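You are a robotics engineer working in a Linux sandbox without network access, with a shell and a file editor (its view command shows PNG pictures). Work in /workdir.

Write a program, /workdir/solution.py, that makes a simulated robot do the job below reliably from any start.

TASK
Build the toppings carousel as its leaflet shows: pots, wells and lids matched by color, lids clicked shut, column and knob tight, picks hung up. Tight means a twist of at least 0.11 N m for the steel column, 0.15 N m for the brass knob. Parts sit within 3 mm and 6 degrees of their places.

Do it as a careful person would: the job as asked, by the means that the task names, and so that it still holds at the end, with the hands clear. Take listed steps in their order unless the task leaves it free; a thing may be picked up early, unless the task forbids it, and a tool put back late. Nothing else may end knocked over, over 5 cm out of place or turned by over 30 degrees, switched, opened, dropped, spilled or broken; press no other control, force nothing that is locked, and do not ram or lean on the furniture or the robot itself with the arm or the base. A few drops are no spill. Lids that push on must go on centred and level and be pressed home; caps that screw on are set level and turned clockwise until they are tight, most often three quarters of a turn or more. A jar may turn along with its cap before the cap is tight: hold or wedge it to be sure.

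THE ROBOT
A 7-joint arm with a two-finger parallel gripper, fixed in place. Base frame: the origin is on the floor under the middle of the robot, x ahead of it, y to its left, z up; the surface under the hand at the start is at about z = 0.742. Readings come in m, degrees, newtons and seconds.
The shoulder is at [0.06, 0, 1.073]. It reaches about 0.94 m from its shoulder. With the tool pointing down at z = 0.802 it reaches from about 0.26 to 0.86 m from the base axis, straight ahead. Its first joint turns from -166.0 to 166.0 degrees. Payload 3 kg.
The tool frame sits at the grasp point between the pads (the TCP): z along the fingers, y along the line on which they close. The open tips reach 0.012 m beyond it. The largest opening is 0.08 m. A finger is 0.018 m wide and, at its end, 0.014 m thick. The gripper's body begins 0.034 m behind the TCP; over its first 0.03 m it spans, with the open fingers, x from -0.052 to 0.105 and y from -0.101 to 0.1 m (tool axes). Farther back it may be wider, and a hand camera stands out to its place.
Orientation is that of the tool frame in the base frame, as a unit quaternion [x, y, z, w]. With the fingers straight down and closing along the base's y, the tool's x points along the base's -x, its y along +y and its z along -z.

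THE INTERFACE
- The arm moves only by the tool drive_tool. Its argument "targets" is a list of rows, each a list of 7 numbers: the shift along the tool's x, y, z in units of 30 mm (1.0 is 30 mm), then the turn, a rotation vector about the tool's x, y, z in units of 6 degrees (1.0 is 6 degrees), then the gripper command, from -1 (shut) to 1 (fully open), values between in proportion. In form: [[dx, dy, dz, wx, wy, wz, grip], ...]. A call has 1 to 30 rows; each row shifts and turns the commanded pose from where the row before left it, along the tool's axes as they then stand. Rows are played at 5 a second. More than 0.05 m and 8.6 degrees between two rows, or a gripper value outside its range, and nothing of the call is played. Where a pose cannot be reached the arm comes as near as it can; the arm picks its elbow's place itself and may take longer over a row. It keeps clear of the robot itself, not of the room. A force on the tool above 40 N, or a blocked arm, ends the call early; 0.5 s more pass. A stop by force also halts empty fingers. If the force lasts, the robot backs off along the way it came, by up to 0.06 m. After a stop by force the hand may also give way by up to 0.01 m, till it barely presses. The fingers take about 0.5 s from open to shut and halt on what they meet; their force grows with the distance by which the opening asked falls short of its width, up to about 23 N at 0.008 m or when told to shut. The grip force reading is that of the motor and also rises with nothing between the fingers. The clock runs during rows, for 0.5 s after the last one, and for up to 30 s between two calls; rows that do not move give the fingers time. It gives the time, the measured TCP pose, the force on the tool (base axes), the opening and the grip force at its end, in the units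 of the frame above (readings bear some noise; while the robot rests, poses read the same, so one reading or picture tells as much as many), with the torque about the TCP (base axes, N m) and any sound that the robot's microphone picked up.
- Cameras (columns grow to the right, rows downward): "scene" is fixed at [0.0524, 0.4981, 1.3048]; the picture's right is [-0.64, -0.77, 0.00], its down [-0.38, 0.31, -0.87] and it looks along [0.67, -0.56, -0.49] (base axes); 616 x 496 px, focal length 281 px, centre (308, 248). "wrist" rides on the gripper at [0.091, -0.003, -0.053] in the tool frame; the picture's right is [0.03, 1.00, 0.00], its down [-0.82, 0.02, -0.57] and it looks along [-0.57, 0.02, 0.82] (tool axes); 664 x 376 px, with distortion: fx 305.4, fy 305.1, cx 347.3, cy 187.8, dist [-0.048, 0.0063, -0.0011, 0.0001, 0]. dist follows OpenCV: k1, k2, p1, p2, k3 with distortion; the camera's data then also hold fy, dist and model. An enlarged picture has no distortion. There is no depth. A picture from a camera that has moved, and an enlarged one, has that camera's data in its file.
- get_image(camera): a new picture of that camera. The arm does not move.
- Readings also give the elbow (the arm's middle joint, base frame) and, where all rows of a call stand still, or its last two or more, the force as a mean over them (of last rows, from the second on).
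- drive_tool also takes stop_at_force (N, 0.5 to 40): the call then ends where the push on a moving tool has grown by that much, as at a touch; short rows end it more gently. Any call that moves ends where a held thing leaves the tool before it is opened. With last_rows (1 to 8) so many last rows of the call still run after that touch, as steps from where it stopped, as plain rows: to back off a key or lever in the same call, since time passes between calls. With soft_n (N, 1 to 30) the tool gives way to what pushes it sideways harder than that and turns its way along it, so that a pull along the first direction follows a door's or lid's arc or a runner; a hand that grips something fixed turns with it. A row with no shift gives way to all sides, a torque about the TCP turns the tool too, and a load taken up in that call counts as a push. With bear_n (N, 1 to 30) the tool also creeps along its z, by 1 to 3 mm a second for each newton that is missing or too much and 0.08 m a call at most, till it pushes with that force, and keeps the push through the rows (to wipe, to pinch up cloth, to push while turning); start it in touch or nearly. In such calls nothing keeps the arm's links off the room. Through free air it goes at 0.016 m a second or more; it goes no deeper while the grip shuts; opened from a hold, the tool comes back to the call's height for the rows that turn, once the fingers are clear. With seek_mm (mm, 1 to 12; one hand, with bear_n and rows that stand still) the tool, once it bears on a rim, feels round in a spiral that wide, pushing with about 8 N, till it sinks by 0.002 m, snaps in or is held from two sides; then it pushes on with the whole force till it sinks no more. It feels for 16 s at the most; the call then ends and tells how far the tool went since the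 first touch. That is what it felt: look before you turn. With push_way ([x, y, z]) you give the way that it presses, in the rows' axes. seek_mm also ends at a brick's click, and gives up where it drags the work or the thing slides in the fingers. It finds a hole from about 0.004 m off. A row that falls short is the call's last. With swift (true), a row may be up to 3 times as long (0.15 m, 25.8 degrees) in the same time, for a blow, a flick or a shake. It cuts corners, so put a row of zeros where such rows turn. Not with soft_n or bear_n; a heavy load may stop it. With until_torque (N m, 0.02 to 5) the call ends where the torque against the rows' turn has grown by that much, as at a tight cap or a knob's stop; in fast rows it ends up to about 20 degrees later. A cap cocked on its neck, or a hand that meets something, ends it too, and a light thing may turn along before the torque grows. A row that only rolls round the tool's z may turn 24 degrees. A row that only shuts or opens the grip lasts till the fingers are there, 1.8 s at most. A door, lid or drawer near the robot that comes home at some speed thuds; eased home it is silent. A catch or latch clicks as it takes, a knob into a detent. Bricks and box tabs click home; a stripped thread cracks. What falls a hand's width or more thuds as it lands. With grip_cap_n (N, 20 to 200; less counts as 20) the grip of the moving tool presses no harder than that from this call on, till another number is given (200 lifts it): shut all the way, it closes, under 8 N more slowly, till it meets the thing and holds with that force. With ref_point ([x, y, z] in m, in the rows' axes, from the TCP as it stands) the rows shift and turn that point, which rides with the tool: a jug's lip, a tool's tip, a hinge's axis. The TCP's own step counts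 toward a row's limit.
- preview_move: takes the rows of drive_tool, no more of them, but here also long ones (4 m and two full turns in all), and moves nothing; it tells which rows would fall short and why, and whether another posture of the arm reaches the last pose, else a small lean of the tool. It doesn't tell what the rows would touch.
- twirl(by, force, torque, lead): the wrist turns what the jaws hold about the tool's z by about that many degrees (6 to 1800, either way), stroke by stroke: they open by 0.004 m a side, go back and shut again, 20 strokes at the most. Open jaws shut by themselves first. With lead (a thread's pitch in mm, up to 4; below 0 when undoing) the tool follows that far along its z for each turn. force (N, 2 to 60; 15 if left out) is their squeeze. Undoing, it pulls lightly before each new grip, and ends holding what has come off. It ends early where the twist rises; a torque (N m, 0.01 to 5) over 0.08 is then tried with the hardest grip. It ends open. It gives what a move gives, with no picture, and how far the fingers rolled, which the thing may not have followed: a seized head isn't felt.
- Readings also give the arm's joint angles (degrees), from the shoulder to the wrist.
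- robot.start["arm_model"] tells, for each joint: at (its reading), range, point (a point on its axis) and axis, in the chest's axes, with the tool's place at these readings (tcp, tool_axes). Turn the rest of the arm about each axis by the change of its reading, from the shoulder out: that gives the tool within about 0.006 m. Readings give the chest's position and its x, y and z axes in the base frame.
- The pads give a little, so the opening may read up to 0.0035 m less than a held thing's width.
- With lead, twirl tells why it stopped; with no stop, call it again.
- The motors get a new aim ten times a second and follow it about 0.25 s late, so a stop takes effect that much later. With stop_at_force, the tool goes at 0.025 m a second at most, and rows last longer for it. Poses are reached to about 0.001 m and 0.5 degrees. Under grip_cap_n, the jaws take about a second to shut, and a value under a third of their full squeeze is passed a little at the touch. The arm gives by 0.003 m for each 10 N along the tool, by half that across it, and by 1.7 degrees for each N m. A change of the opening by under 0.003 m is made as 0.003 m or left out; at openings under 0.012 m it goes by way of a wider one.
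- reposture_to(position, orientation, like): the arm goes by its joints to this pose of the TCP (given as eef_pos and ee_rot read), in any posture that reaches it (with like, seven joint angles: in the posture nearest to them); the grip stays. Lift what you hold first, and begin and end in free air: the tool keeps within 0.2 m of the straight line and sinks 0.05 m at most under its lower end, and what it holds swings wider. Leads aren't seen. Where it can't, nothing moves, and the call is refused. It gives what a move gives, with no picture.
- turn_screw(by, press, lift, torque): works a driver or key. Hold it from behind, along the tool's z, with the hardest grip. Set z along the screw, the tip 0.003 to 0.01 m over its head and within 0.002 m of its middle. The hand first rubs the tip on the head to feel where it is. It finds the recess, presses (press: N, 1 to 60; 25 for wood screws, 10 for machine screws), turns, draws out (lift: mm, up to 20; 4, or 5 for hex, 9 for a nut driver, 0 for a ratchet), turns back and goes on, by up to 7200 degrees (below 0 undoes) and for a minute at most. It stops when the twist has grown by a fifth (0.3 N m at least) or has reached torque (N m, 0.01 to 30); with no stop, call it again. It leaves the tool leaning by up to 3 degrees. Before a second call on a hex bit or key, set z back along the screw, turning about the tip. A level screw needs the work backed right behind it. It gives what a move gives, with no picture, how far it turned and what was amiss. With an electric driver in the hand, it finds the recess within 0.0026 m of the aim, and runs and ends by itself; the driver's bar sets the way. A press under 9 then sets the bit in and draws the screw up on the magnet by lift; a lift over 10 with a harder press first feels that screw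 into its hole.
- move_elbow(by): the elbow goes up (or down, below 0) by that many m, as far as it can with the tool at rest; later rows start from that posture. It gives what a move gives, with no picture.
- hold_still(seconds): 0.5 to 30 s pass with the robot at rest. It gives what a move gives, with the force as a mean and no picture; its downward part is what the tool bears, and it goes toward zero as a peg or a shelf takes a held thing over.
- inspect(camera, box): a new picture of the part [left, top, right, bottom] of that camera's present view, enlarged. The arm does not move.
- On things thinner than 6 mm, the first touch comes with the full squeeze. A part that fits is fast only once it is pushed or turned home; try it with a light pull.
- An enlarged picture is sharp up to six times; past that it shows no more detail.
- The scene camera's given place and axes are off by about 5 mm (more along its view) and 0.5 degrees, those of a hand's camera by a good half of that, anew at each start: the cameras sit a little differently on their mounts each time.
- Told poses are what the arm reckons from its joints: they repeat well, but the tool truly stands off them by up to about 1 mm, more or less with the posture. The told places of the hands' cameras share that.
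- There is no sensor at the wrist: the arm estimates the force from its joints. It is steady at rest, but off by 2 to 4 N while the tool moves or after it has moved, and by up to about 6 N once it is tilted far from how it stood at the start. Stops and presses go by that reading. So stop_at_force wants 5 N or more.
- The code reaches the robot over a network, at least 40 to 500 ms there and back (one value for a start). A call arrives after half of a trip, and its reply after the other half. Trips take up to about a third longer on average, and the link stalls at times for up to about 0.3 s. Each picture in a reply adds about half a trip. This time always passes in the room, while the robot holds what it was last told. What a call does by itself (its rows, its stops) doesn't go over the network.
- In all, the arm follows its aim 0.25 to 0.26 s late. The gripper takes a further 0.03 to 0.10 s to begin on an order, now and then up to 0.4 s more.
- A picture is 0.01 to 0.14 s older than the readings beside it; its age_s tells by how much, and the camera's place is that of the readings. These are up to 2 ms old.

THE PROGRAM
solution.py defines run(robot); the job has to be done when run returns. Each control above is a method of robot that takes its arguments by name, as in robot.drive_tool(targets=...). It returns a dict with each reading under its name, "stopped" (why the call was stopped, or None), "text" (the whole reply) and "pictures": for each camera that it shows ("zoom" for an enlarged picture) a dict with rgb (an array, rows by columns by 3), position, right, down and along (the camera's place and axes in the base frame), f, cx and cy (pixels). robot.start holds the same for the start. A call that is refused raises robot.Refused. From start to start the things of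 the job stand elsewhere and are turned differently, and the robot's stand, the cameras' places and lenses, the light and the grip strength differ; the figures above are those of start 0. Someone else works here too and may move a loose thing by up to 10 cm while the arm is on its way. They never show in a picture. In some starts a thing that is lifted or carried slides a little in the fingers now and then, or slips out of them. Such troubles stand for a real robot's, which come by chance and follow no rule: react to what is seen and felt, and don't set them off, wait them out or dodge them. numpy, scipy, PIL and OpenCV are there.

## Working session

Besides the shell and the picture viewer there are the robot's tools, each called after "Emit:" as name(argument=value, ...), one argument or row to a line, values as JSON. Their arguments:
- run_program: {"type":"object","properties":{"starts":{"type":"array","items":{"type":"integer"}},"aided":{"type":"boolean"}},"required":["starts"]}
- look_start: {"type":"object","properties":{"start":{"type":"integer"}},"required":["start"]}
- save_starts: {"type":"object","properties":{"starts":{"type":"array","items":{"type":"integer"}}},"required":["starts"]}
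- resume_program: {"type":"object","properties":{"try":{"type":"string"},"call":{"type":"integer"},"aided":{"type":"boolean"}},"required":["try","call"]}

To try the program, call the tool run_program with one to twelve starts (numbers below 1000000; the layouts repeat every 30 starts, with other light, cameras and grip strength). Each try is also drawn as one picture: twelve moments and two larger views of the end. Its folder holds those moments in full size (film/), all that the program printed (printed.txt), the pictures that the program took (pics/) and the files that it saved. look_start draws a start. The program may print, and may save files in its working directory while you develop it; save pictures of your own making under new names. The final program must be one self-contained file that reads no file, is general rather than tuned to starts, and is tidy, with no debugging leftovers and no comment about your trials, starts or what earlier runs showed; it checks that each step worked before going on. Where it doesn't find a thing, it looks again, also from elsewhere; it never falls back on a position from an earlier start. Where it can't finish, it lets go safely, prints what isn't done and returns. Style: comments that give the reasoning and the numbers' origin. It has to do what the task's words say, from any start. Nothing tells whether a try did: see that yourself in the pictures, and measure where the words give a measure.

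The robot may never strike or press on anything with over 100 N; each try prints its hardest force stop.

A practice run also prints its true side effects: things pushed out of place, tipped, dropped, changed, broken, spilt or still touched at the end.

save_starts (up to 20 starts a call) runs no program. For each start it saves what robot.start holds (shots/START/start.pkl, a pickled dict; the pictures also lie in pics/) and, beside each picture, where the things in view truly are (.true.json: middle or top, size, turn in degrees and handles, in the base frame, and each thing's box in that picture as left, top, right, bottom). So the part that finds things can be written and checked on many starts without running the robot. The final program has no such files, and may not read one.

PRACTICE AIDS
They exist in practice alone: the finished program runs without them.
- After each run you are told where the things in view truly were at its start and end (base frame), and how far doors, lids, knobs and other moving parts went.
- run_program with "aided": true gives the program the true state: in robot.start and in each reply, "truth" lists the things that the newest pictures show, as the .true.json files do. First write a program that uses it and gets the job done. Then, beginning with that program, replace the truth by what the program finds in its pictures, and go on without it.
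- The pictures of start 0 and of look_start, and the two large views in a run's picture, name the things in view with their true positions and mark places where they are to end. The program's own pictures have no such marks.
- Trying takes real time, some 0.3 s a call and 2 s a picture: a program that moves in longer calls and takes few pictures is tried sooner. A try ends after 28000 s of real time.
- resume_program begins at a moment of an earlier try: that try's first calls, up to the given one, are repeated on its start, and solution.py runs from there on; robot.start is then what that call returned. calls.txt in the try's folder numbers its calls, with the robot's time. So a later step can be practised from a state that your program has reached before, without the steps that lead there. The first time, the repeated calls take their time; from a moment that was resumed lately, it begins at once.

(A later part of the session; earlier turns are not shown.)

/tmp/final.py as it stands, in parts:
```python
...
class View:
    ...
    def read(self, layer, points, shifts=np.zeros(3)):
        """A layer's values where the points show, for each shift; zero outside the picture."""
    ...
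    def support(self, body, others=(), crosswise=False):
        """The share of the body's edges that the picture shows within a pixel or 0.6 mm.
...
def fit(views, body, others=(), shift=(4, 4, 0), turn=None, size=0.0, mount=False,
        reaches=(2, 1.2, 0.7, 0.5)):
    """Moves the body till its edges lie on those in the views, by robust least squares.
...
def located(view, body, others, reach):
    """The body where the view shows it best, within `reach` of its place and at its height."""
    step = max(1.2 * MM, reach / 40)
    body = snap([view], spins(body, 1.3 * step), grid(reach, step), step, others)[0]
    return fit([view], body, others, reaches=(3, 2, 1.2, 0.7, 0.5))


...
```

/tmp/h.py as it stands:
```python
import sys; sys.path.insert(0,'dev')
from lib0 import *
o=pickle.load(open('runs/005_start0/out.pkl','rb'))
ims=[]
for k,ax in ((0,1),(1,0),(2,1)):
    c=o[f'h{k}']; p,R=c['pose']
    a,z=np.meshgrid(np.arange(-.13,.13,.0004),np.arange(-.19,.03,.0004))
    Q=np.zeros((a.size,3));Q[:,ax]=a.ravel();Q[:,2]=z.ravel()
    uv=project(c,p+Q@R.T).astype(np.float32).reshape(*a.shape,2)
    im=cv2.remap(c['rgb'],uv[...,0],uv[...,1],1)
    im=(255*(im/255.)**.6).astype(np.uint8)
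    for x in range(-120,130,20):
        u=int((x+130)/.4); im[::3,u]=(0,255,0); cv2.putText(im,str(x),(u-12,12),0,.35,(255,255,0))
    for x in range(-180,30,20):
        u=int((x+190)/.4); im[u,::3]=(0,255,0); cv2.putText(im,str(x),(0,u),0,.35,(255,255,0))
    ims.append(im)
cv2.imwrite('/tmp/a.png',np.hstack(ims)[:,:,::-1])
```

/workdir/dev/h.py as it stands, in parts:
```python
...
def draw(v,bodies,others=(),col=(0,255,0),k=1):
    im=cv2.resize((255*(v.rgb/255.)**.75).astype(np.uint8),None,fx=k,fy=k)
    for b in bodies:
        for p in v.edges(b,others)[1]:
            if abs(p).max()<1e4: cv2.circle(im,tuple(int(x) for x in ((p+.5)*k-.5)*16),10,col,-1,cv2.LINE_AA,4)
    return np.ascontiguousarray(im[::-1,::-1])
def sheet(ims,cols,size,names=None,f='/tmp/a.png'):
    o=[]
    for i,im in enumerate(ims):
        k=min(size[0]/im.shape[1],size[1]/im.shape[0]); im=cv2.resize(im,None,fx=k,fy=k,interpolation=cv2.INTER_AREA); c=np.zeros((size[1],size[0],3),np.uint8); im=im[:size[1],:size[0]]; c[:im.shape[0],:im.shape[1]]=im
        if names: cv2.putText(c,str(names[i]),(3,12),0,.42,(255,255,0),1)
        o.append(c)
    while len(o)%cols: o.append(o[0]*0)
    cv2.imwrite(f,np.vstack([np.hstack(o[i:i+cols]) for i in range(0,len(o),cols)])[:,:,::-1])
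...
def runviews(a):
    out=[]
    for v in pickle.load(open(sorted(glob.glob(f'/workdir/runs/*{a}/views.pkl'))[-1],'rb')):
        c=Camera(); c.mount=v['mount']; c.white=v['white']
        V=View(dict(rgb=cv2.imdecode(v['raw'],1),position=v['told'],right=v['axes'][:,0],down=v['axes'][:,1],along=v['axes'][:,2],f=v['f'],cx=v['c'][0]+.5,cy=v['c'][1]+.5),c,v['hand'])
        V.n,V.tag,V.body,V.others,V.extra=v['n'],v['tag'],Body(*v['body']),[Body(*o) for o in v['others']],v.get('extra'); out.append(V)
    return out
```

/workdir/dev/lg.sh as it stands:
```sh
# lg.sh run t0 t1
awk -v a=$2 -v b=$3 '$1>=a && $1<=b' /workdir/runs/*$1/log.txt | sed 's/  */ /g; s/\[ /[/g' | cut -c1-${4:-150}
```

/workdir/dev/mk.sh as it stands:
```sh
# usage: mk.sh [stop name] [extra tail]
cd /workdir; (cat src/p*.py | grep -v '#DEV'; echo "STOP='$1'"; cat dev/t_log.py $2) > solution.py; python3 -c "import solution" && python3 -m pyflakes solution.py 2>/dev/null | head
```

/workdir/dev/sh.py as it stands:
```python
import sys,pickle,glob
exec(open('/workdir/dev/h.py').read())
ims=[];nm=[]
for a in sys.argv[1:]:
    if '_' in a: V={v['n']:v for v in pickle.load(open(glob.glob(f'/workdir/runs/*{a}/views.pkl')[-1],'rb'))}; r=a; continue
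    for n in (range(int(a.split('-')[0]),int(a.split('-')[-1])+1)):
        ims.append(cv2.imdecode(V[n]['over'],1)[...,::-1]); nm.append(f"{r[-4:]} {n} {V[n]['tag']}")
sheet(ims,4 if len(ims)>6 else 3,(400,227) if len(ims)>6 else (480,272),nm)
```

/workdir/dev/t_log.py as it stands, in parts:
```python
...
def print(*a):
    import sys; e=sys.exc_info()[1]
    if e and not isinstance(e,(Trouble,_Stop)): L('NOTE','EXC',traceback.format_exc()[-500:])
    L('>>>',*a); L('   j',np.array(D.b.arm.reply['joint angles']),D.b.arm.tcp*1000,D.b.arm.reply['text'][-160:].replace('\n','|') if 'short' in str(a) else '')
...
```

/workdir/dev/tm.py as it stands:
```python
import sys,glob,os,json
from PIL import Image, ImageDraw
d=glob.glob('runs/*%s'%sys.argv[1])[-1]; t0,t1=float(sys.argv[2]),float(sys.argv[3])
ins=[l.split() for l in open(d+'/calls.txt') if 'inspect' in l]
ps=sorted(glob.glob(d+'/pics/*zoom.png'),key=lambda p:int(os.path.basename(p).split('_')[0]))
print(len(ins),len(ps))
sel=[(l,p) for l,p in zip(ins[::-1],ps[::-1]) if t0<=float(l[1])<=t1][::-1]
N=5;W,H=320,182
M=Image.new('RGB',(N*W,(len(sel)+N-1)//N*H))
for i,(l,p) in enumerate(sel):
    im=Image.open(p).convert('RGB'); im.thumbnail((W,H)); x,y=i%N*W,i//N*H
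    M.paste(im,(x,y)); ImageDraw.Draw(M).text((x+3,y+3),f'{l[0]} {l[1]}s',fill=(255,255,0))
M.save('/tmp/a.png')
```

Emit:
run_program(
  starts=[43529,45017,21885],
  aided=true,
)

```text
start 43529: the program ran to its end; ended at 519 s after 221 calls; force stops 0; side effects: none; picture: runs/049_start43529/film.png
truly, at the start (base frame, m): carousel base middle [0.517, 0.331, 0.776], turned 88.0 degrees; brass ring middle [0.459, -0.013, 0.746], turned 51.0 degrees; bamboo turntable middle [0.69, 0.607, 0.756], turned -81.0 degrees; pick hanger middle [0.68, 0.192, 0.748], turned -97.0 degrees; red topping pot middle [0.384, 0.38, 0.765], turned -150.0 degrees; blue topping pot middle [0.442, 0.494, 0.765], turned -155.0 degrees; green topping pot middle [0.537, 0.548, 0.765], turned -180.0 degrees; yellow topping pot middle [0.564, 0.489, 0.765], turned -131.0 degrees; purple topping pot middle [0.516, 0.628, 0.765], turned 85.0 degrees; fruit pick middle [0.725, 0.062, 0.789], turned 131.0 degrees; fruit pick middle [0.748, 0.022, 0.789], turned -134.0 degrees; fruit pick middle [0.772, -0.018, 0.789], turned -142.0 degrees; steel column middle [0.757, 0.288, 0.797], turned 130.0 degrees; brass knob middle [0.708, 0.335, 0.752], turned -24.0 degrees; red pot lid middle [0.47, 0.064, 0.746], turned 108.0 degrees; blue pot lid middle [0.439, 0.25, 0.746], turned 28.0 degrees
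truly, at the end (base frame, m): carousel base middle [0.517, 0.331, 0.776], turned 88.0 degrees; brass ring middle [0.517, 0.331, 0.762], turned 71.0 degrees; bamboo turntable middle [0.69, 0.607, 0.756], turned -81.0 degrees; pick hanger middle [0.68, 0.192, 0.748], turned -97.0 degrees; red topping pot middle [0.384, 0.38, 0.765], turned -150.0 degrees; blue topping pot middle [0.442, 0.494, 0.765], turned -155.0 degrees; green topping pot middle [0.537, 0.548, 0.765], turned -180.0 degrees; yellow topping pot middle [0.564, 0.489, 0.765], turned -131.0 degrees; purple topping pot middle [0.516, 0.628, 0.765], turned 85.0 degrees; fruit pick middle [0.725, 0.062, 0.789], turned 131.0 degrees; fruit pick middle [0.748, 0.022, 0.789], turned -134.0 degrees; fruit pick middle [0.772, -0.018, 0.789], turned -142.0 degrees; steel column middle [0.757, 0.288, 0.797], turned 130.0 degrees; brass knob middle [0.708, 0.335, 0.752], turned -24.0 degrees; red pot lid middle [0.47, 0.064, 0.746], turned 108.0 degrees; blue pot lid middle [0.45, 0.188, 0.746], turned -54.0 degrees
 518 >>> Not done: turntable, column, red pot, blue pot, green pot, yellow pot, purple pot

start 45017: the program ran to its end; ended at 213 s after 105 calls; force stops 0; side effects: none; picture: runs/049_start45017/film.png
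truly, at the start (base frame, m): carousel base middle [0.538, 0.273, 0.772], turned -103.0 degrees; brass ring middle [0.624, 0.097, 0.742], turned -124.0 degrees; bamboo turntable middle [0.768, 0.498, 0.752], turned -92.0 degrees; pick hanger middle [0.576, -0.149, 0.744], turned 38.0 degrees; red topping pot middle [0.632, 0.399, 0.762], turned 88.0 degrees; blue topping pot middle [0.607, 0.617, 0.762], turned 68.0 degrees; green topping pot middle [0.491, 0.405, 0.762], turned 99.0 degrees; yellow topping pot middle [0.525, 0.494, 0.762], turned -12.0 degrees; purple topping pot middle [0.625, 0.535, 0.762], turned 98.0 degrees; fruit pick middle [0.821, -0.041, 0.786], turned -157.0 degrees; fruit pick middle [0.805, -0.084, 0.786], turned 140.0 degrees; steel column middle [0.766, 0.287, 0.793], turned 141.0 degrees; brass knob middle [0.659, 0.273, 0.748], turned 72.0 degrees; red pot lid middle [0.689, 0.191, 0.742], turned 58.0 degrees; blue pot lid middle [0.333, 0.097, 0.742], turned -70.0 degrees; green pot lid middle [0.549, -0.003, 0.742], turned 76.0 degrees
truly, at the end (base frame, m): carousel base middle [0.539, 0.274, 0.772], turned -103.0 degrees; bamboo turntable middle [0.539, 0.272, 0.781], turned -66.0 degrees; pick hanger middle [0.576, -0.149, 0.744], turned 38.0 degrees; red topping pot middle [0.632, 0.399, 0.762], turned 88.0 degrees; blue topping pot middle [0.607, 0.617, 0.762], turned 68.0 degrees; green topping pot middle [0.491, 0.405, 0.762], turned 99.0 degrees; yellow topping pot middle [0.525, 0.494, 0.762], turned -12.0 degrees; purple topping pot middle [0.625, 0.535, 0.762], turned 98.0 degrees; fruit pick middle [0.837, 0.003, 0.786], turned -150.0 degrees; fruit pick middle [0.821, -0.041, 0.786], turned -157.0 degrees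; fruit pick middle [0.805, -0.084, 0.786], turned 140.0 degrees; steel column middle [0.766, 0.287, 0.793], turned 141.0 degrees; brass knob middle [0.659, 0.273, 0.748], turned 72.0 degrees; red pot lid middle [0.689, 0.191, 0.742], turned 58.0 degrees; blue pot lid middle [0.333, 0.097, 0.742], turned -70.0 degrees; green pot lid middle [0.549, -0.003, 0.742], turned 76.0 degrees
 212 >>> Not done: column, red pot, blue pot, green pot, yellow pot, purple pot, red lid,

start 21885: the program ran to its end; ended at 204 s after 104 calls; force stops 0; side effects: none; picture: runs/049_start21885/film.png
truly, at the start (base frame, m): carousel base middle [0.564, 0.206, 0.769], turned -74.0 degrees; brass ring middle [0.604, -0.099, 0.741], turned 159.0 degrees; bamboo turntable middle [0.737, 0.538, 0.751], turned 4.0 degrees; pick hanger middle [0.564, 0.051, 0.743], turned -163.0 degrees; red topping pot middle [0.579, 0.409, 0.759], turned -138.0 degrees; blue topping pot middle [0.545, 0.486, 0.759], turned 6.0 degrees; green topping pot middle [0.428, 0.408, 0.759], turned 148.0 degrees; yellow topping pot middle [0.403, 0.328, 0.759], turned 171.0 degrees; purple topping pot middle [0.522, 0.36, 0.759], turned -57.0 degrees; fruit pick middle [0.679, -0.053, 0.782], turned 31.0 degrees; fruit pick middle [0.688, -0.095, 0.782], turned 104.0 degrees; fruit pick middle [0.697, -0.137, 0.782], turned 65.0 degrees; steel column middle [0.708, 0.063, 0.788], turned 59.0 degrees; brass knob middle [0.67, 0.247, 0.747], turned 6.0 degrees; red pot lid middle [0.75, 0.128, 0.742], turned 161.0 degrees; blue pot lid middle [0.466, -0.09, 0.742], turned 3.0 degrees
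truly, at the end (base frame, m): carousel base middle [0.564, 0.206, 0.769], turned -74.0 degrees; bamboo turntable middle [0.566, 0.206, 0.777], turned -20.0 degrees; pick hanger middle [0.564, 0.051, 0.743], turned -163.0 degrees; red topping pot middle [0.579, 0.409, 0.759], turned -138.0 degrees; blue topping pot middle [0.545, 0.486, 0.759], turned 6.0 degrees; green topping pot middle [0.428, 0.408, 0.759], turned 148.0 degrees; yellow topping pot middle [0.403, 0.328, 0.759], turned 171.0 degrees; purple topping pot middle [0.522, 0.36, 0.759], turned -57.0 degrees; fruit pick middle [0.679, -0.053, 0.782], turned 31.0 degrees; fruit pick middle [0.688, -0.095, 0.782], turned 104.0 degrees; fruit pick middle [0.697, -0.137, 0.782], turned 65.0 degrees; steel column middle [0.708, 0.063, 0.788], turned 59.0 degrees; brass knob middle [0.67, 0.247, 0.747], turned 6.0 degrees; red pot lid middle [0.75, 0.128, 0.742], turned 161.0 degrees; blue pot lid middle [0.466, -0.09, 0.742], turned 3.0 degrees; green pot lid middle [0.428, 0.145, 0.742], turned -7.0 degrees
 204 >>> Not done: column, red pot, blue pot, green pot, yellow pot, purple pot, red lid,
```

```bash
cd /workdir && for s in 43529 45017 21885; do echo == $s; grep -h "cal \|turntable\|grasp\|NOTE L" runs/049_start$s/log.txt | sed 's/  */ /g; s/\[ /[/g' | grep -v "grasp [0-9]" | cut -c1-160 | head -16; done
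```

```text
== 43529
 54 cal [-2.4 -1.1 -3.1 -0. 0.2 -0.3] table 0.7402 scale 1.020 err[0.7 0.1 -0.1] tilt 0/0.0 yaw 88.0
 182 NOTE L15
 212 sight turntable #15 sup 0.72 moved [-0.2 -1.7] d136 err[-1.5 1.3 0.3] tilt 0/0.0 yaw -81.0
 218 sight turntable #16 NONE sup 0.34 moved [0. 0.] d120 err[-1.5 1.3 0.3] tilt 0/0.0 yaw -81.0
 218 >>> Mishap: the turntable is not where it was.
 249 SURVEY turntable [688.3 608.1 756.3] tilt 0 true ([0.69, 0.607, 0.756], 0) #18 #19 #20 #21
 261 sight turntable #22 sup 0.66 moved [-0.4 -1.7] d136 err[-1.7 1.3 0.3] tilt 0/0.0 yaw -81.0
 265 sight turntable #23 NONE sup 0.36 moved [0. 0.] d120 err[-1.7 1.3 0.3] tilt 0/0.0 yaw -81.0
 265 >>> Mishap: the turntable is not where it was.
 297 SURVEY turntable [688.5 608. 756.3] tilt 0 true ([0.69, 0.607, 0.756], 0) #25 #26 #27 #28
 308 sight turntable #29 sup 0.72 moved [-0.3 -1.7] d136 err[-1.5 1.1 0.3] tilt 0/0.0 yaw -81.0
 311 sight turntable #30 NONE sup 0.32 moved [0. 0.] d120 err[-1.5 1.1 0.3] tilt 0/0.0 yaw -81.0
 311 >>> Mishap: the turntable is not where it was.
 342 SURVEY turntable [688.5 608.1 756.3] tilt 0 true ([0.69, 0.607, 0.756], 0) #32 #33 #34 #35
 354 sight turntable #36 sup 0.69 moved [-0. -1.8] d135 err[-1.5 0.9 0.3] tilt 0/0.0 yaw -81.0
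 360 sight turntable #37 NONE sup 0.31 moved [0. 0.] d120 err[-1.5 0.9 0.3] tilt 0/0.0 yaw -81.0
== 45017
 52 cal [-1.4 -3.3 -6.6 -0.1 0.1 -0.2] table 0.7357 scale 1.032 err[-0.2 0.3 -0.2] tilt 0/0.0 yaw -103.0
 160 sight turntable #11 sup 0.89 moved [-0.2 -0.7] d140 err[1.1 0.7 -0.1] tilt 0/0.0 yaw -92.0
 163 sight turntable #12 sup 0.75 moved [-0.3 -0.1] d123 err[0.8 0.7 -0.1] tilt 0/0.0 yaw -92.0
 167 NOTE L30
 169 take turntable #13 sup 0.46 [12.7 -0. 28.1] ax -29.8 sc 0.992
 175 load turntable #14 sup 0.48 [12.7 -0. 28.1] ax -29.8 err[-0.5 0.8 -0.9] tilt 0/0.3 yaw -66.0
 180 load turntable #15 sup 0.49 [12.7 -0. 28.1] ax -29.8 err[-0.6 0.3 -0.7] tilt 0/0.3 yaw -66.0
 182 load turntable #16 sup 0.48 [12.7 -0. 28.1] ax -29.8 err[-0.4 0.2 -0.7] tilt 0/0.2 yaw -65.0
 201 sight turntable #18 sup 0.92 moved [0. 0.1] d267 err[0.2 1. -0.2] tilt 0/0.0 yaw -66.0
 201 DONE turntable call 100 j [1 1 27 138 -2 39 -10]
== 21885
 49 cal [0.9 -2.8 0.4 -0.1 -0.1 0.2] table 0.7355 scale 0.951 err[0.5 0.7 -0.2] tilt 0/0.0 yaw -74.0
 152 sight turntable #10 sup 0.89 moved [-1.6 -0.6] d128 err[-1.6 0.6 -0.5] tilt 0/0.0 yaw 4.0
 156 sight turntable #11 sup 0.77 moved [0.1 -0.4] d112 err[-1.9 0.3 -0.5] tilt 0/0.0 yaw 4.0
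 160 NOTE L30
 161 take turntable #12 sup 0.79 [11.9 0.3 27.3] ax -29.9 sc 0.988
 168 load turntable #13 sup 0.63 [11.9 0.3 27.3] ax -29.9 err[-2.7 0.5 -0.4] tilt 0/0.1 yaw -23.0
 171 load turntable #14 sup 0.64 [11.9 0.3 27.3] ax -29.9 err[-2.3 -0. -0.4] tilt 0/0.1 yaw -23.0
 175 load turntable #15 sup 0.64 [11.9 0.3 27.3] ax -29.9 err[-2.8 0.5 0.1] tilt 0/0.1 yaw -23.0
 192 sight turntable #17 sup 0.96 moved [0.6 0.3] d260 err[-1.9 0.4 0.1] tilt 0/0.0 yaw -20.0
 192 DONE turntable call 99 j [8 0 13 142 0 38 -1]
```

```bash
cd /workdir && cat > /tmp/q.py <<'E'
exec(open('/workdir/dev/h.py').read())
V={v.n:v for v in runviews('049_start43529')}
ims=[];nm=[]
for n in (15,16):
    v=V[n]; b=located(v,v.body,v.others,0.012)
    print(n,v.rgb.shape,v.f,'grain',v.grain,'sup before',v.support(v.body,v.others),'after',v.support(b,v.others),(b.foot-v.body.foot)*1e3, 'lean',np.degrees(np.arccos(-v.hand[1][2,2])))
    ims.append(draw(v,[b],v.others)); nm.append(f'{n} located')
    c=fit([v],b,v.others,shift=(4,4,1),size=0.005,reaches=(3,2,1.2,.7,.5))
    print('  free z',v.support(c,v.others),(c.foot-v.body.foot)*1e3,c.scale/b.scale)
    c2=fit([v],b,v.others,shift=(4,4,1),reaches=(3,2,1.2,.7,.5))
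    print('  free z only',v.support(c2,v.others),(c2.foot-v.body.foot)*1e3)
    ims.append(draw(v,[c],v.others)); nm.append(f'{n} free')
sheet(ims,2,(800,454),nm)
E
python3 /tmp/q.py
```

```text
15 (377, 664, 3) 280.0 grain 0.06337818235158921 sup before 0.7117398536722507 after 0.7092082954877247 [-0.01 -0.    0.  ] lean 30.28945321914725
  free z 0.899051474991317 [ 0.49  0.81 -0.71] 0.9981881973747484
  free z only 0.8987459295281557 [ 0.6   0.98 -0.88]
16 (377, 664, 3) 272.4 grain 0.06862895667552948 sup before 0.3458887350171796 after 0.34543545322616875 [-0.43  0.31  0.  ] lean 29.797689392698203
  free z 0.8390600449669063 [ 0.52  0.95 -1.17] 0.9982456740297553
  free z only 0.8388462925475407 [ 0.63  1.12 -1.27]
```

View /tmp/a.png

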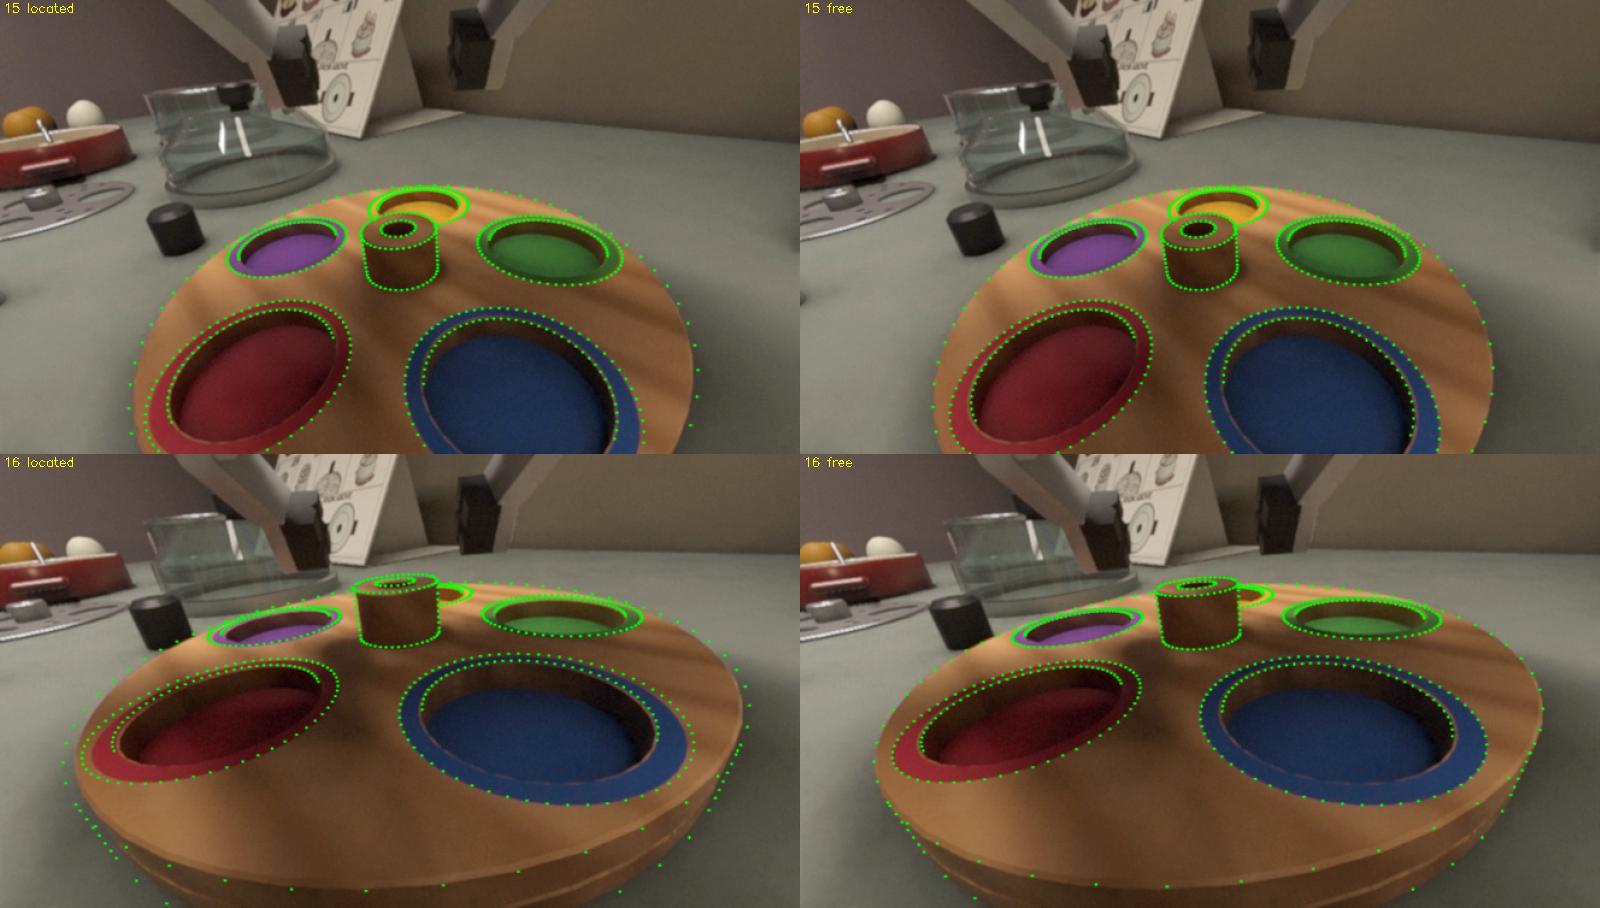

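```bash
cd /workdir && cat > /tmp/q.py <<'E'
import glob,re,collections,numpy as np
S=collections.defaultdict(list)
for f in sorted(glob.glob('runs/0[234]*/log.txt')):
    if int(f[5:8])<26: continue
    done=set()
    for l in open(f):
        m=re.search(r'DONE (.*) call',l)
        if m: done.add(m[1])
        m=re.search(r'sight (.*?) #(\d+) (NONE)? ?sup ([\d.]+).* d(\d+)',l)
        if m: S[(m[1].split()[-1],'built' if m[1] in done or m[1]=='base' else 'loose','near' if int(m[5])<190 else 'far')].append((float(m[4]),bool(m[3]),f[5:8]+f[14:-8]+'#'+m[2]))
for k,v in sorted(S.items()):
    ok=sorted(x for x in v if not x[1]); a=np.array([x[0] for x in ok])
    print(k,len(a),'none',sum(x[1] for x in v),np.percentile(a,[2,10,50]).round(2),[(x[0],x[2]) for x in ok[:3]])
E
python3 /tmp/q.py
```

```text
('base', 'built', 'far') 240 none 2 [0.48 0.53 0.76] [(0.42, '030138#58'), (0.42, '032191#33'), (0.42, '038209#25')]
('base', 'built', 'near') 61 none 0 [0.71 0.77 0.83] [(0.66, '031162#28'), (0.7, '026127#4'), (0.74, '030138#30')]
('column', 'built', 'far') 25 none 0 [0.76 0.82 0.86] [(0.75, '030144#157'), (0.77, '030132#152'), (0.82, '031167#150')]
('column', 'built', 'near') 16 none 0 [0.75 0.78 0.84] [(0.74, '032190#130'), (0.78, '032185#135'), (0.79, '031171#149')]
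('column', 'loose', 'far') 105 none 6 [0.6  0.74 0.87] [(0.59, '026119#24'), (0.6, '030144#53'), (0.6, '032191#30')]
('column', 'loose', 'near') 241 none 11 [0.61 0.68 0.79] [(0.54, '026119#25'), (0.55, '038207#26'), (0.58, '026129#22')]
('hanger', 'built', 'far') 54 none 0 [0.86 0.9  0.93] [(0.85, '032180#167'), (0.86, '031174#190'), (0.86, '038204#178')]
('hanger', 'built', 'near') 82 none 0 [0.88 0.9  0.94] [(0.87, '031171#191'), (0.87, '032185#173'), (0.88, '031167#170')]
('hanger', 'loose', 'far') 43 none 6 [0.92 0.93 0.96] [(0.91, '031167#155'), (0.92, '038204#145'), (0.93, '031151#148')]
('hanger', 'loose', 'near') 136 none 0 [0.76 0.86 0.93] [(0.55, '030138#198'), (0.61, '031173#149'), (0.75, '030138#197')]
('knob', 'loose', 'far') 40 none 12 [0.88 0.91 0.96] [(0.86, '030140#154'), (0.88, '030131#192'), (0.9, '030131#190')]
('knob', 'loose', 'near') 366 none 1 [0.59 0.78 0.93] [(0.49, '031175#163'), (0.53, '031175#171'), (0.54, '031175#183')]
('lid', 'built', 'far') 162 none 4 [0.79 0.92 0.97] [(0.59, '032191#187'), (0.61, '031171#222'), (0.7, '038202#191')]
('lid', 'loose', 'far') 243 none 21 [0.91 0.94 0.97] [(0.57, '030131#149'), (0.88, '026125#126'), (0.88, '031162#146')]
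('lid', 'loose', 'near') 611 none 13 [0.65 0.79 0.94] [(0.42, '032187#111'), (0.54, '031173#122'), (0.59, '026127#129')]
('pick', 'built', 'far') 64 none 0 [0.77 0.83 0.96] [(0.76, '031178#220'), (0.76, '032189#191'), (0.78, '038200#193')]
('pick', 'loose', 'far') 99 none 4 [0.7  0.79 0.94] [(0.69, '030137#204'), (0.69, '031178#188'), (0.7, '032184#175')]
('pick', 'loose', 'near') 212 none 0 [0.86 0.91 0.96] [(0.75, '030137#224'), (0.76, '030137#223'), (0.85, '032183#164')]
('pot', 'built', 'far') 1 none 2 [0.95 0.95 0.95] [(0.95, '031171#83')]
('pot', 'built', 'near') 239 none 7 [0.84 0.88 0.92] [(0.74, '031171#113'), (0.76, '038201#101'), (0.8, '038205#120')]
('pot', 'loose', 'far') 256 none 2 [0.86 0.9  0.94] [(0.83, '038201#51'), (0.85, '026120#46'), (0.85, '031178#87')]
('pot', 'loose', 'near') 595 none 6 [0.64 0.75 0.87] [(0.54, '031173#77'), (0.55, '026120#61'), (0.57, '031171#42')]
('ring', 'loose', 'far') 65 none 18 [0.92 0.94 0.97] [(0.92, '030135#8'), (0.92, '038205#9'), (0.93, '030141#9')]
('ring', 'loose', 'near') 152 none 2 [0.76 0.9  0.95] [(0.66, '031174#9'), (0.69, '031174#10'), (0.75, '031162#26')]
('turntable', 'built', 'far') 1484 none 0 [0.61 0.78 0.87] [(0.51, '026127#62'), (0.52, '026127#60'), (0.53, '026127#61')]
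('turntable', 'built', 'near') 168 none 0 [0.57 0.7  0.89] [(0.52, '026127#69'), (0.53, '032188#60'), (0.57, '031171#62')]
('turntable', 'loose', 'far') 99 none 0 [0.76 0.8  0.93] [(0.75, '034187#1'), (0.75, '035187#1'), (0.76, '037187#73')]
('turntable', 'loose', 'near') 147 none 10 [0.6  0.72 0.9 ] [(0.47, '032187#11'), (0.58, '031171#21'), (0.6, '026119#16')]
```

```bash
cd /workdir && awk '{print $2,$4}' runs/048_start46500/calls.txt | awk '{b=int($1/50); c[b]=c[b] substr($2,1,1)} END{for(i=8;i<40;i++) printf "%d %s | ", i*50, c[i]}'
```

```text
400 ddddiddiddiidididddddiididdddiddidddd | 450 diiddididididdidididi | 500 didididididdiddiddiddddd | 550 ddrdiddddidddiiddidididi | 600 dididdidddiiddddiddddidddddiididdddi | 650 ddiddiiddddididddddiidididdidddiidi | 700 ddddidddddiiddrdiddddiddiddiiddddidi | 750 ddddddddddddddddiididdddiddiddiiddddiddd | 800 didddddddddddddddiidididdiddiididid | 850 dddddddddddddddiididdddiddiddiiddddidi | 900 ddidddddddddddddddiidrdididdid | 950 diiddddiddidddddddddddddddddiididdddiddi | 1000 ddiiddddiddddidddddiididdiddidddd | 1050 diiddidididi | 1100 diddddidddiiddidididi | 1150 ddiidiidiiddidi | 1200 dididididdid | 1250 diddddddidddidddiidididdidd | 1300 iiddddididdidddddddidddddddiddddddidddddidddddddiddddiddddd | 1350 ddiddddddiddddidddddddidddddiddddddidddddddidddddddidddd | 1400 dddidddddidddddddiddddiddididdddddiididdd | 1450 didddiiddidididi | 1500 ddiddddiddidddidddd | 1550 diddddiddiddiiddddiddddiddddddddiddddid | 1600 d | 1650 tdd | 1700 tddddddddddd | 1750 tdddddddddddiididdddiddid | 1800 diiddddiddddiddddddiididdddiddiddiiddid | 1850 dddiddddddiididdddiddiddiiddddiddddi | 1900 ddiddddidddddddidddddddiddddddiddddddddddiidii | 1950 diidiidiidiidiidiidiidddr | 
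```

```bash
cd /workdir && grep -h "sight base" runs/03[0128]*/log.txt | awk '{for(i=1;i<=NF;i++) if($i=="sup" && $(i+1)<0.5) print}' | sed 's/  */ /g' | cut -c1-130; python3 dev/sh.py 030_start138 58 032_start191 33 038_start209 25; cp /tmp/a.png /tmp/b.png; python3 dev/tm.py 048_start46500 1025 1330
```

```text
 249 sight base #21 sup 0.47 moved [-0. -0.4] d235 err[-0.3 -0.7 0.2] tilt 0/0.0 yaw -103.0
 446 sight base #58 sup 0.42 moved [-0.9 -8.3] d272 err[1.1 8.2 1.3] tilt 0/0.0 yaw -154.0
 388 sight base #41 sup 0.48 moved [-0.7 1.5] d225 err[-0.8 -0.8 0.2] tilt 0/0.0 yaw -6.0
 123 sight base #4 NONE sup 0.01 moved [0. 0.] d257 err[ 39.5 -33. 0.5] tilt 0/0.0 yaw -102.0
 410 sight base #49 sup 0.49 moved [ 0.5 -0.6] d225 err[-0.1 0.3 -0.7] tilt 0/0.0 yaw -99.0
 449 sight base #62 sup 0.48 moved [-0. 0.2] d241 err[ 0.6 -0.9 0.7] tilt 0/0.0 yaw -91.0
 261 sight base #29 sup 0.49 moved [-0.4 -0.5] d233 
 287 sight base #33 sup 0.42 moved [-0.2 -0.5] d232 
 232 sight base #25 sup 0.42 moved [-0.4 -1.1] d237 
311 311
```

View /tmp/b.png

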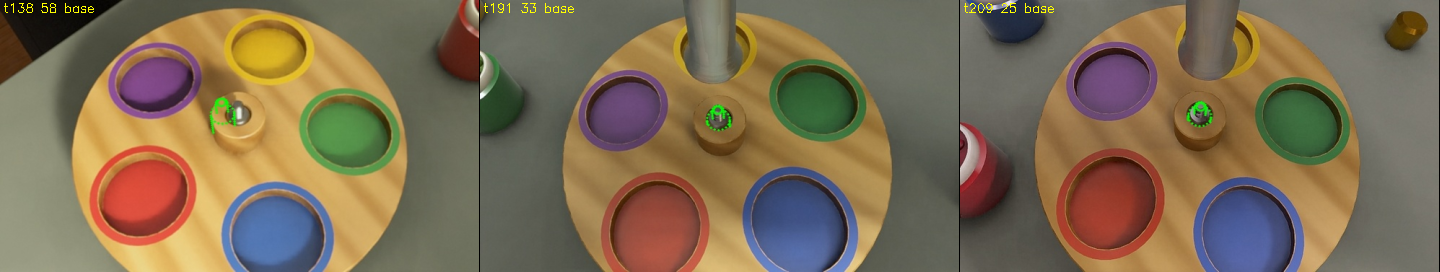

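View /tmp/a.png

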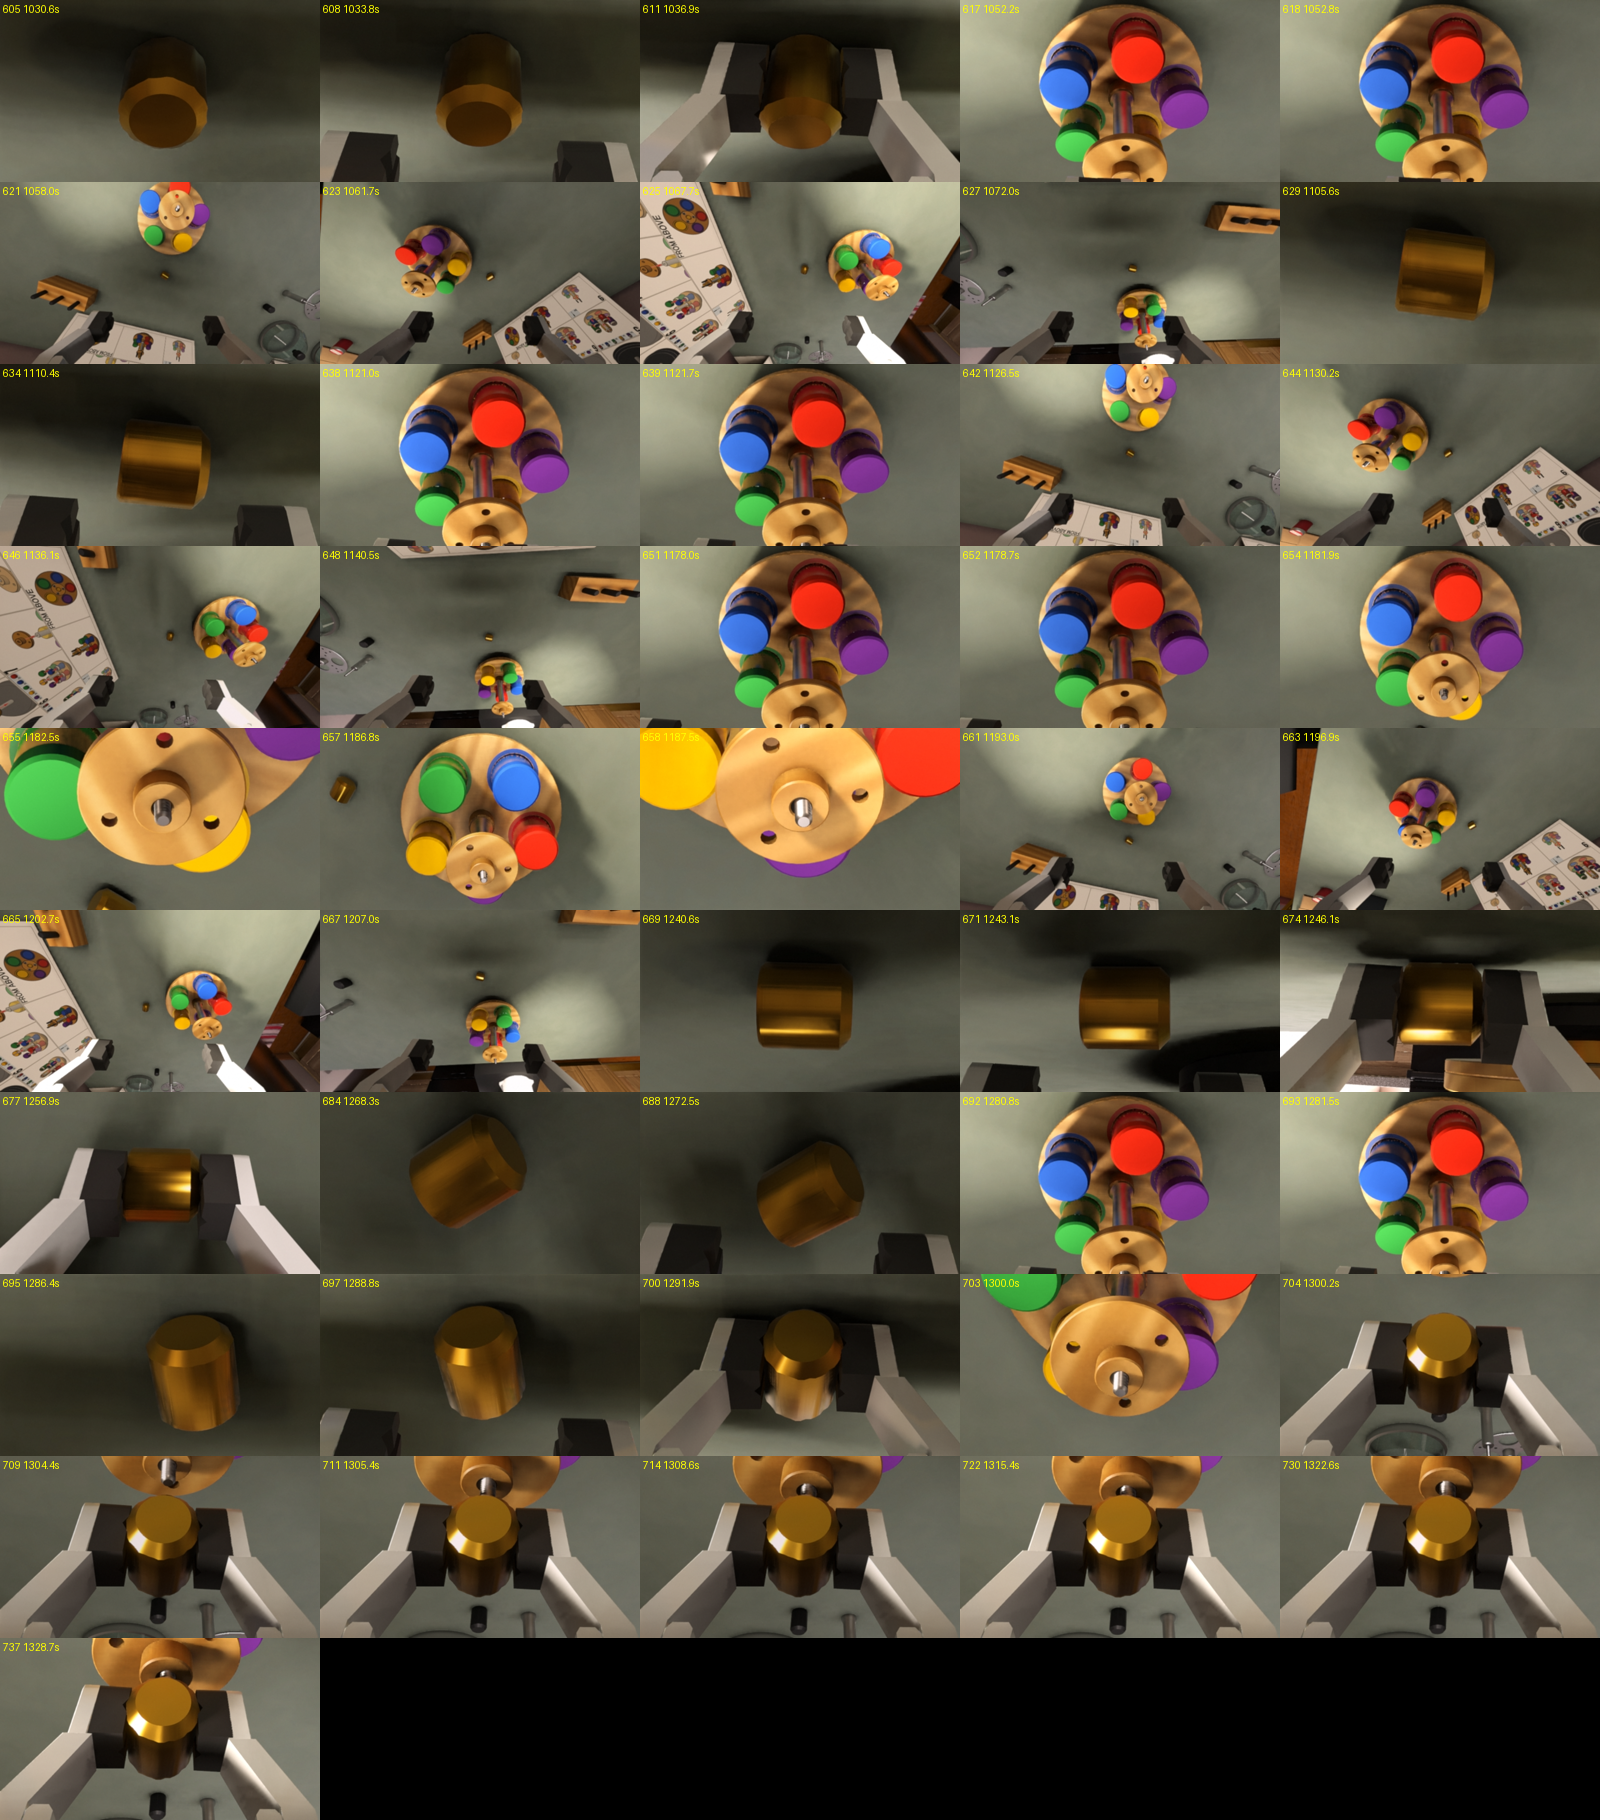

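```bash
cd /workdir && cat > /tmp/q.py <<'E'
import glob,re,numpy as np
A=[];B=[]
for f in sorted(glob.glob('runs/0[234]*/log.txt')):
    if int(f[5:8])<26: continue
    st=0
    for l in open(f):
        if 'load turntable' in l and st==0: st=1
        if 'DONE turntable' in l: st=2
        m=re.search(r'sight base #(\d+) (NONE)? ?sup ([\d.]+) moved \[(.*?)\]',l)
        if m and st: (A if st==1 else B).append((float(m[3]),round(float(np.hypot(*map(float,m[4].split()))),1)))
for X in (A,B): print(len(X),sorted(X)[:10],sorted(X,key=lambda x:-x[1])[:8])
E
python3 /tmp/q.py; python3 dev/tm.py 048_start46500 1860 1980; bash dev/mk.sh ring
```

```text
61 [(0.42, 8.3), (0.49, 0.5), (0.5, 1.0), (0.51, 0.3), (0.51, 3.3), (0.53, 0.6), (0.53, 0.8), (0.54, 0.2), (0.54, 0.3), (0.54, 8.3)] [(0.42, 8.3), (0.54, 8.3), (0.51, 3.3), (0.6, 1.2), (0.6, 1.1), (0.5, 1.0), (0.75, 0.9), (0.53, 0.8)]
52 [(0.42, 0.5), (0.42, 1.2), (0.47, 0.4), (0.48, 0.2), (0.48, 1.7), (0.49, 0.6), (0.49, 0.8), (0.49, 1.2), (0.49, 1.6), (0.5, 0.6)] [(0.48, 1.7), (0.49, 1.6), (0.73, 1.4), (0.52, 1.4), (0.5, 1.3), (0.57, 1.3), (0.56, 1.3), (0.5, 1.2)]
311 311
```

View /tmp/a.png

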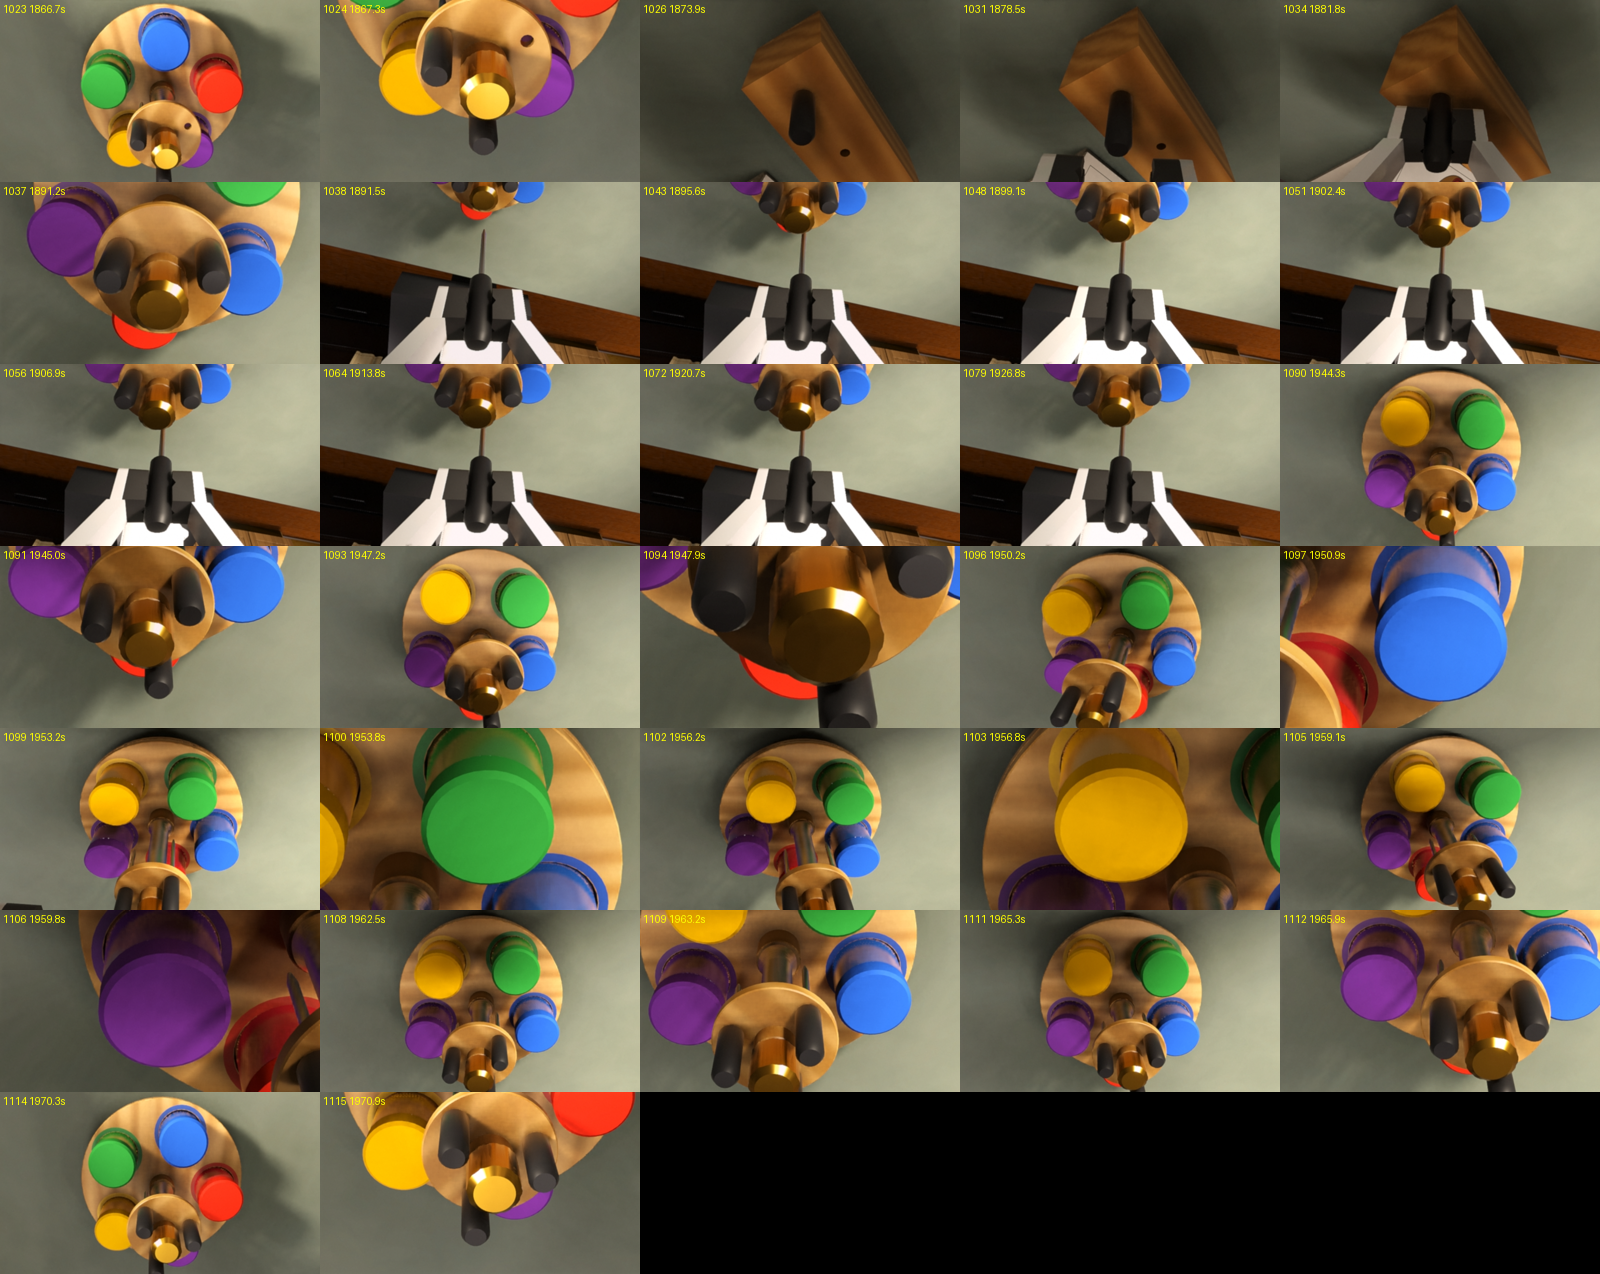

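Emit:
run_program(
  starts=[46500],
)

```text
start 46500: the program ran to its end; ended at 141 s after 73 calls; force stops 0; side effects: none; picture: runs/050_start46500/film.png
truly, at the start (base frame, m): carousel base middle [0.535, 0.091, 0.775], turned -80.0 degrees; brass ring middle [0.693, -0.206, 0.747], turned 169.0 degrees; bamboo turntable middle [0.786, 0.208, 0.757], turned -78.0 degrees; pick hanger middle [0.503, -0.038, 0.749], turned 35.0 degrees; red topping pot middle [0.409, 0.214, 0.765], turned -74.0 degrees; blue topping pot middle [0.638, 0.37, 0.765], turned 112.0 degrees; green topping pot middle [0.561, 0.254, 0.765], turned -139.0 degrees; yellow topping pot middle [0.393, 0.277, 0.765], turned -166.0 degrees; purple topping pot middle [0.651, 0.219, 0.765], turned 62.0 degrees; fruit pick middle [0.811, -0.105, 0.788], turned 75.0 degrees; fruit pick middle [0.805, -0.147, 0.788], turned -136.0 degrees; fruit pick middle [0.799, -0.189, 0.788], turned 127.0 degrees; steel column middle [0.782, 0.054, 0.794], turned 98.0 degrees; brass knob middle [0.685, 0.126, 0.753], turned 54.0 degrees; red pot lid middle [0.668, -0.088, 0.748], turned 44.0 degrees; blue pot lid middle [0.589, -0.173, 0.748], turned 33.0 degrees
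truly, at the end (base frame, m): carousel base middle [0.535, 0.091, 0.775], turned -80.0 degrees; brass ring middle [0.535, 0.091, 0.762], turned -163.0 degrees; bamboo turntable middle [0.786, 0.208, 0.757], turned -78.0 degrees; pick hanger middle [0.503, -0.038, 0.749], turned 35.0 degrees; red topping pot middle [0.409, 0.214, 0.765], turned -74.0 degrees; blue topping pot middle [0.638, 0.37, 0.765], turned 112.0 degrees; green topping pot middle [0.561, 0.254, 0.765], turned -139.0 degrees; yellow topping pot middle [0.393, 0.277, 0.765], turned -166.0 degrees; purple topping pot middle [0.651, 0.219, 0.765], turned 62.0 degrees; fruit pick middle [0.811, -0.105, 0.788], turned 75.0 degrees; fruit pick middle [0.805, -0.147, 0.788], turned -136.0 degrees; fruit pick middle [0.799, -0.189, 0.788], turned 127.0 degrees; steel column middle [0.782, 0.054, 0.794], turned 98.0 degrees; brass knob middle [0.685, 0.126, 0.753], turned 54.0 degrees; red pot lid middle [0.668, -0.088, 0.748], turned 44.0 degrees; blue pot lid middle [0.589, -0.173, 0.748], turned 33.0 degrees
 141 >>> Not done: turntable, column, red pot, blue pot, green pot, yellow pot, purple pot
```

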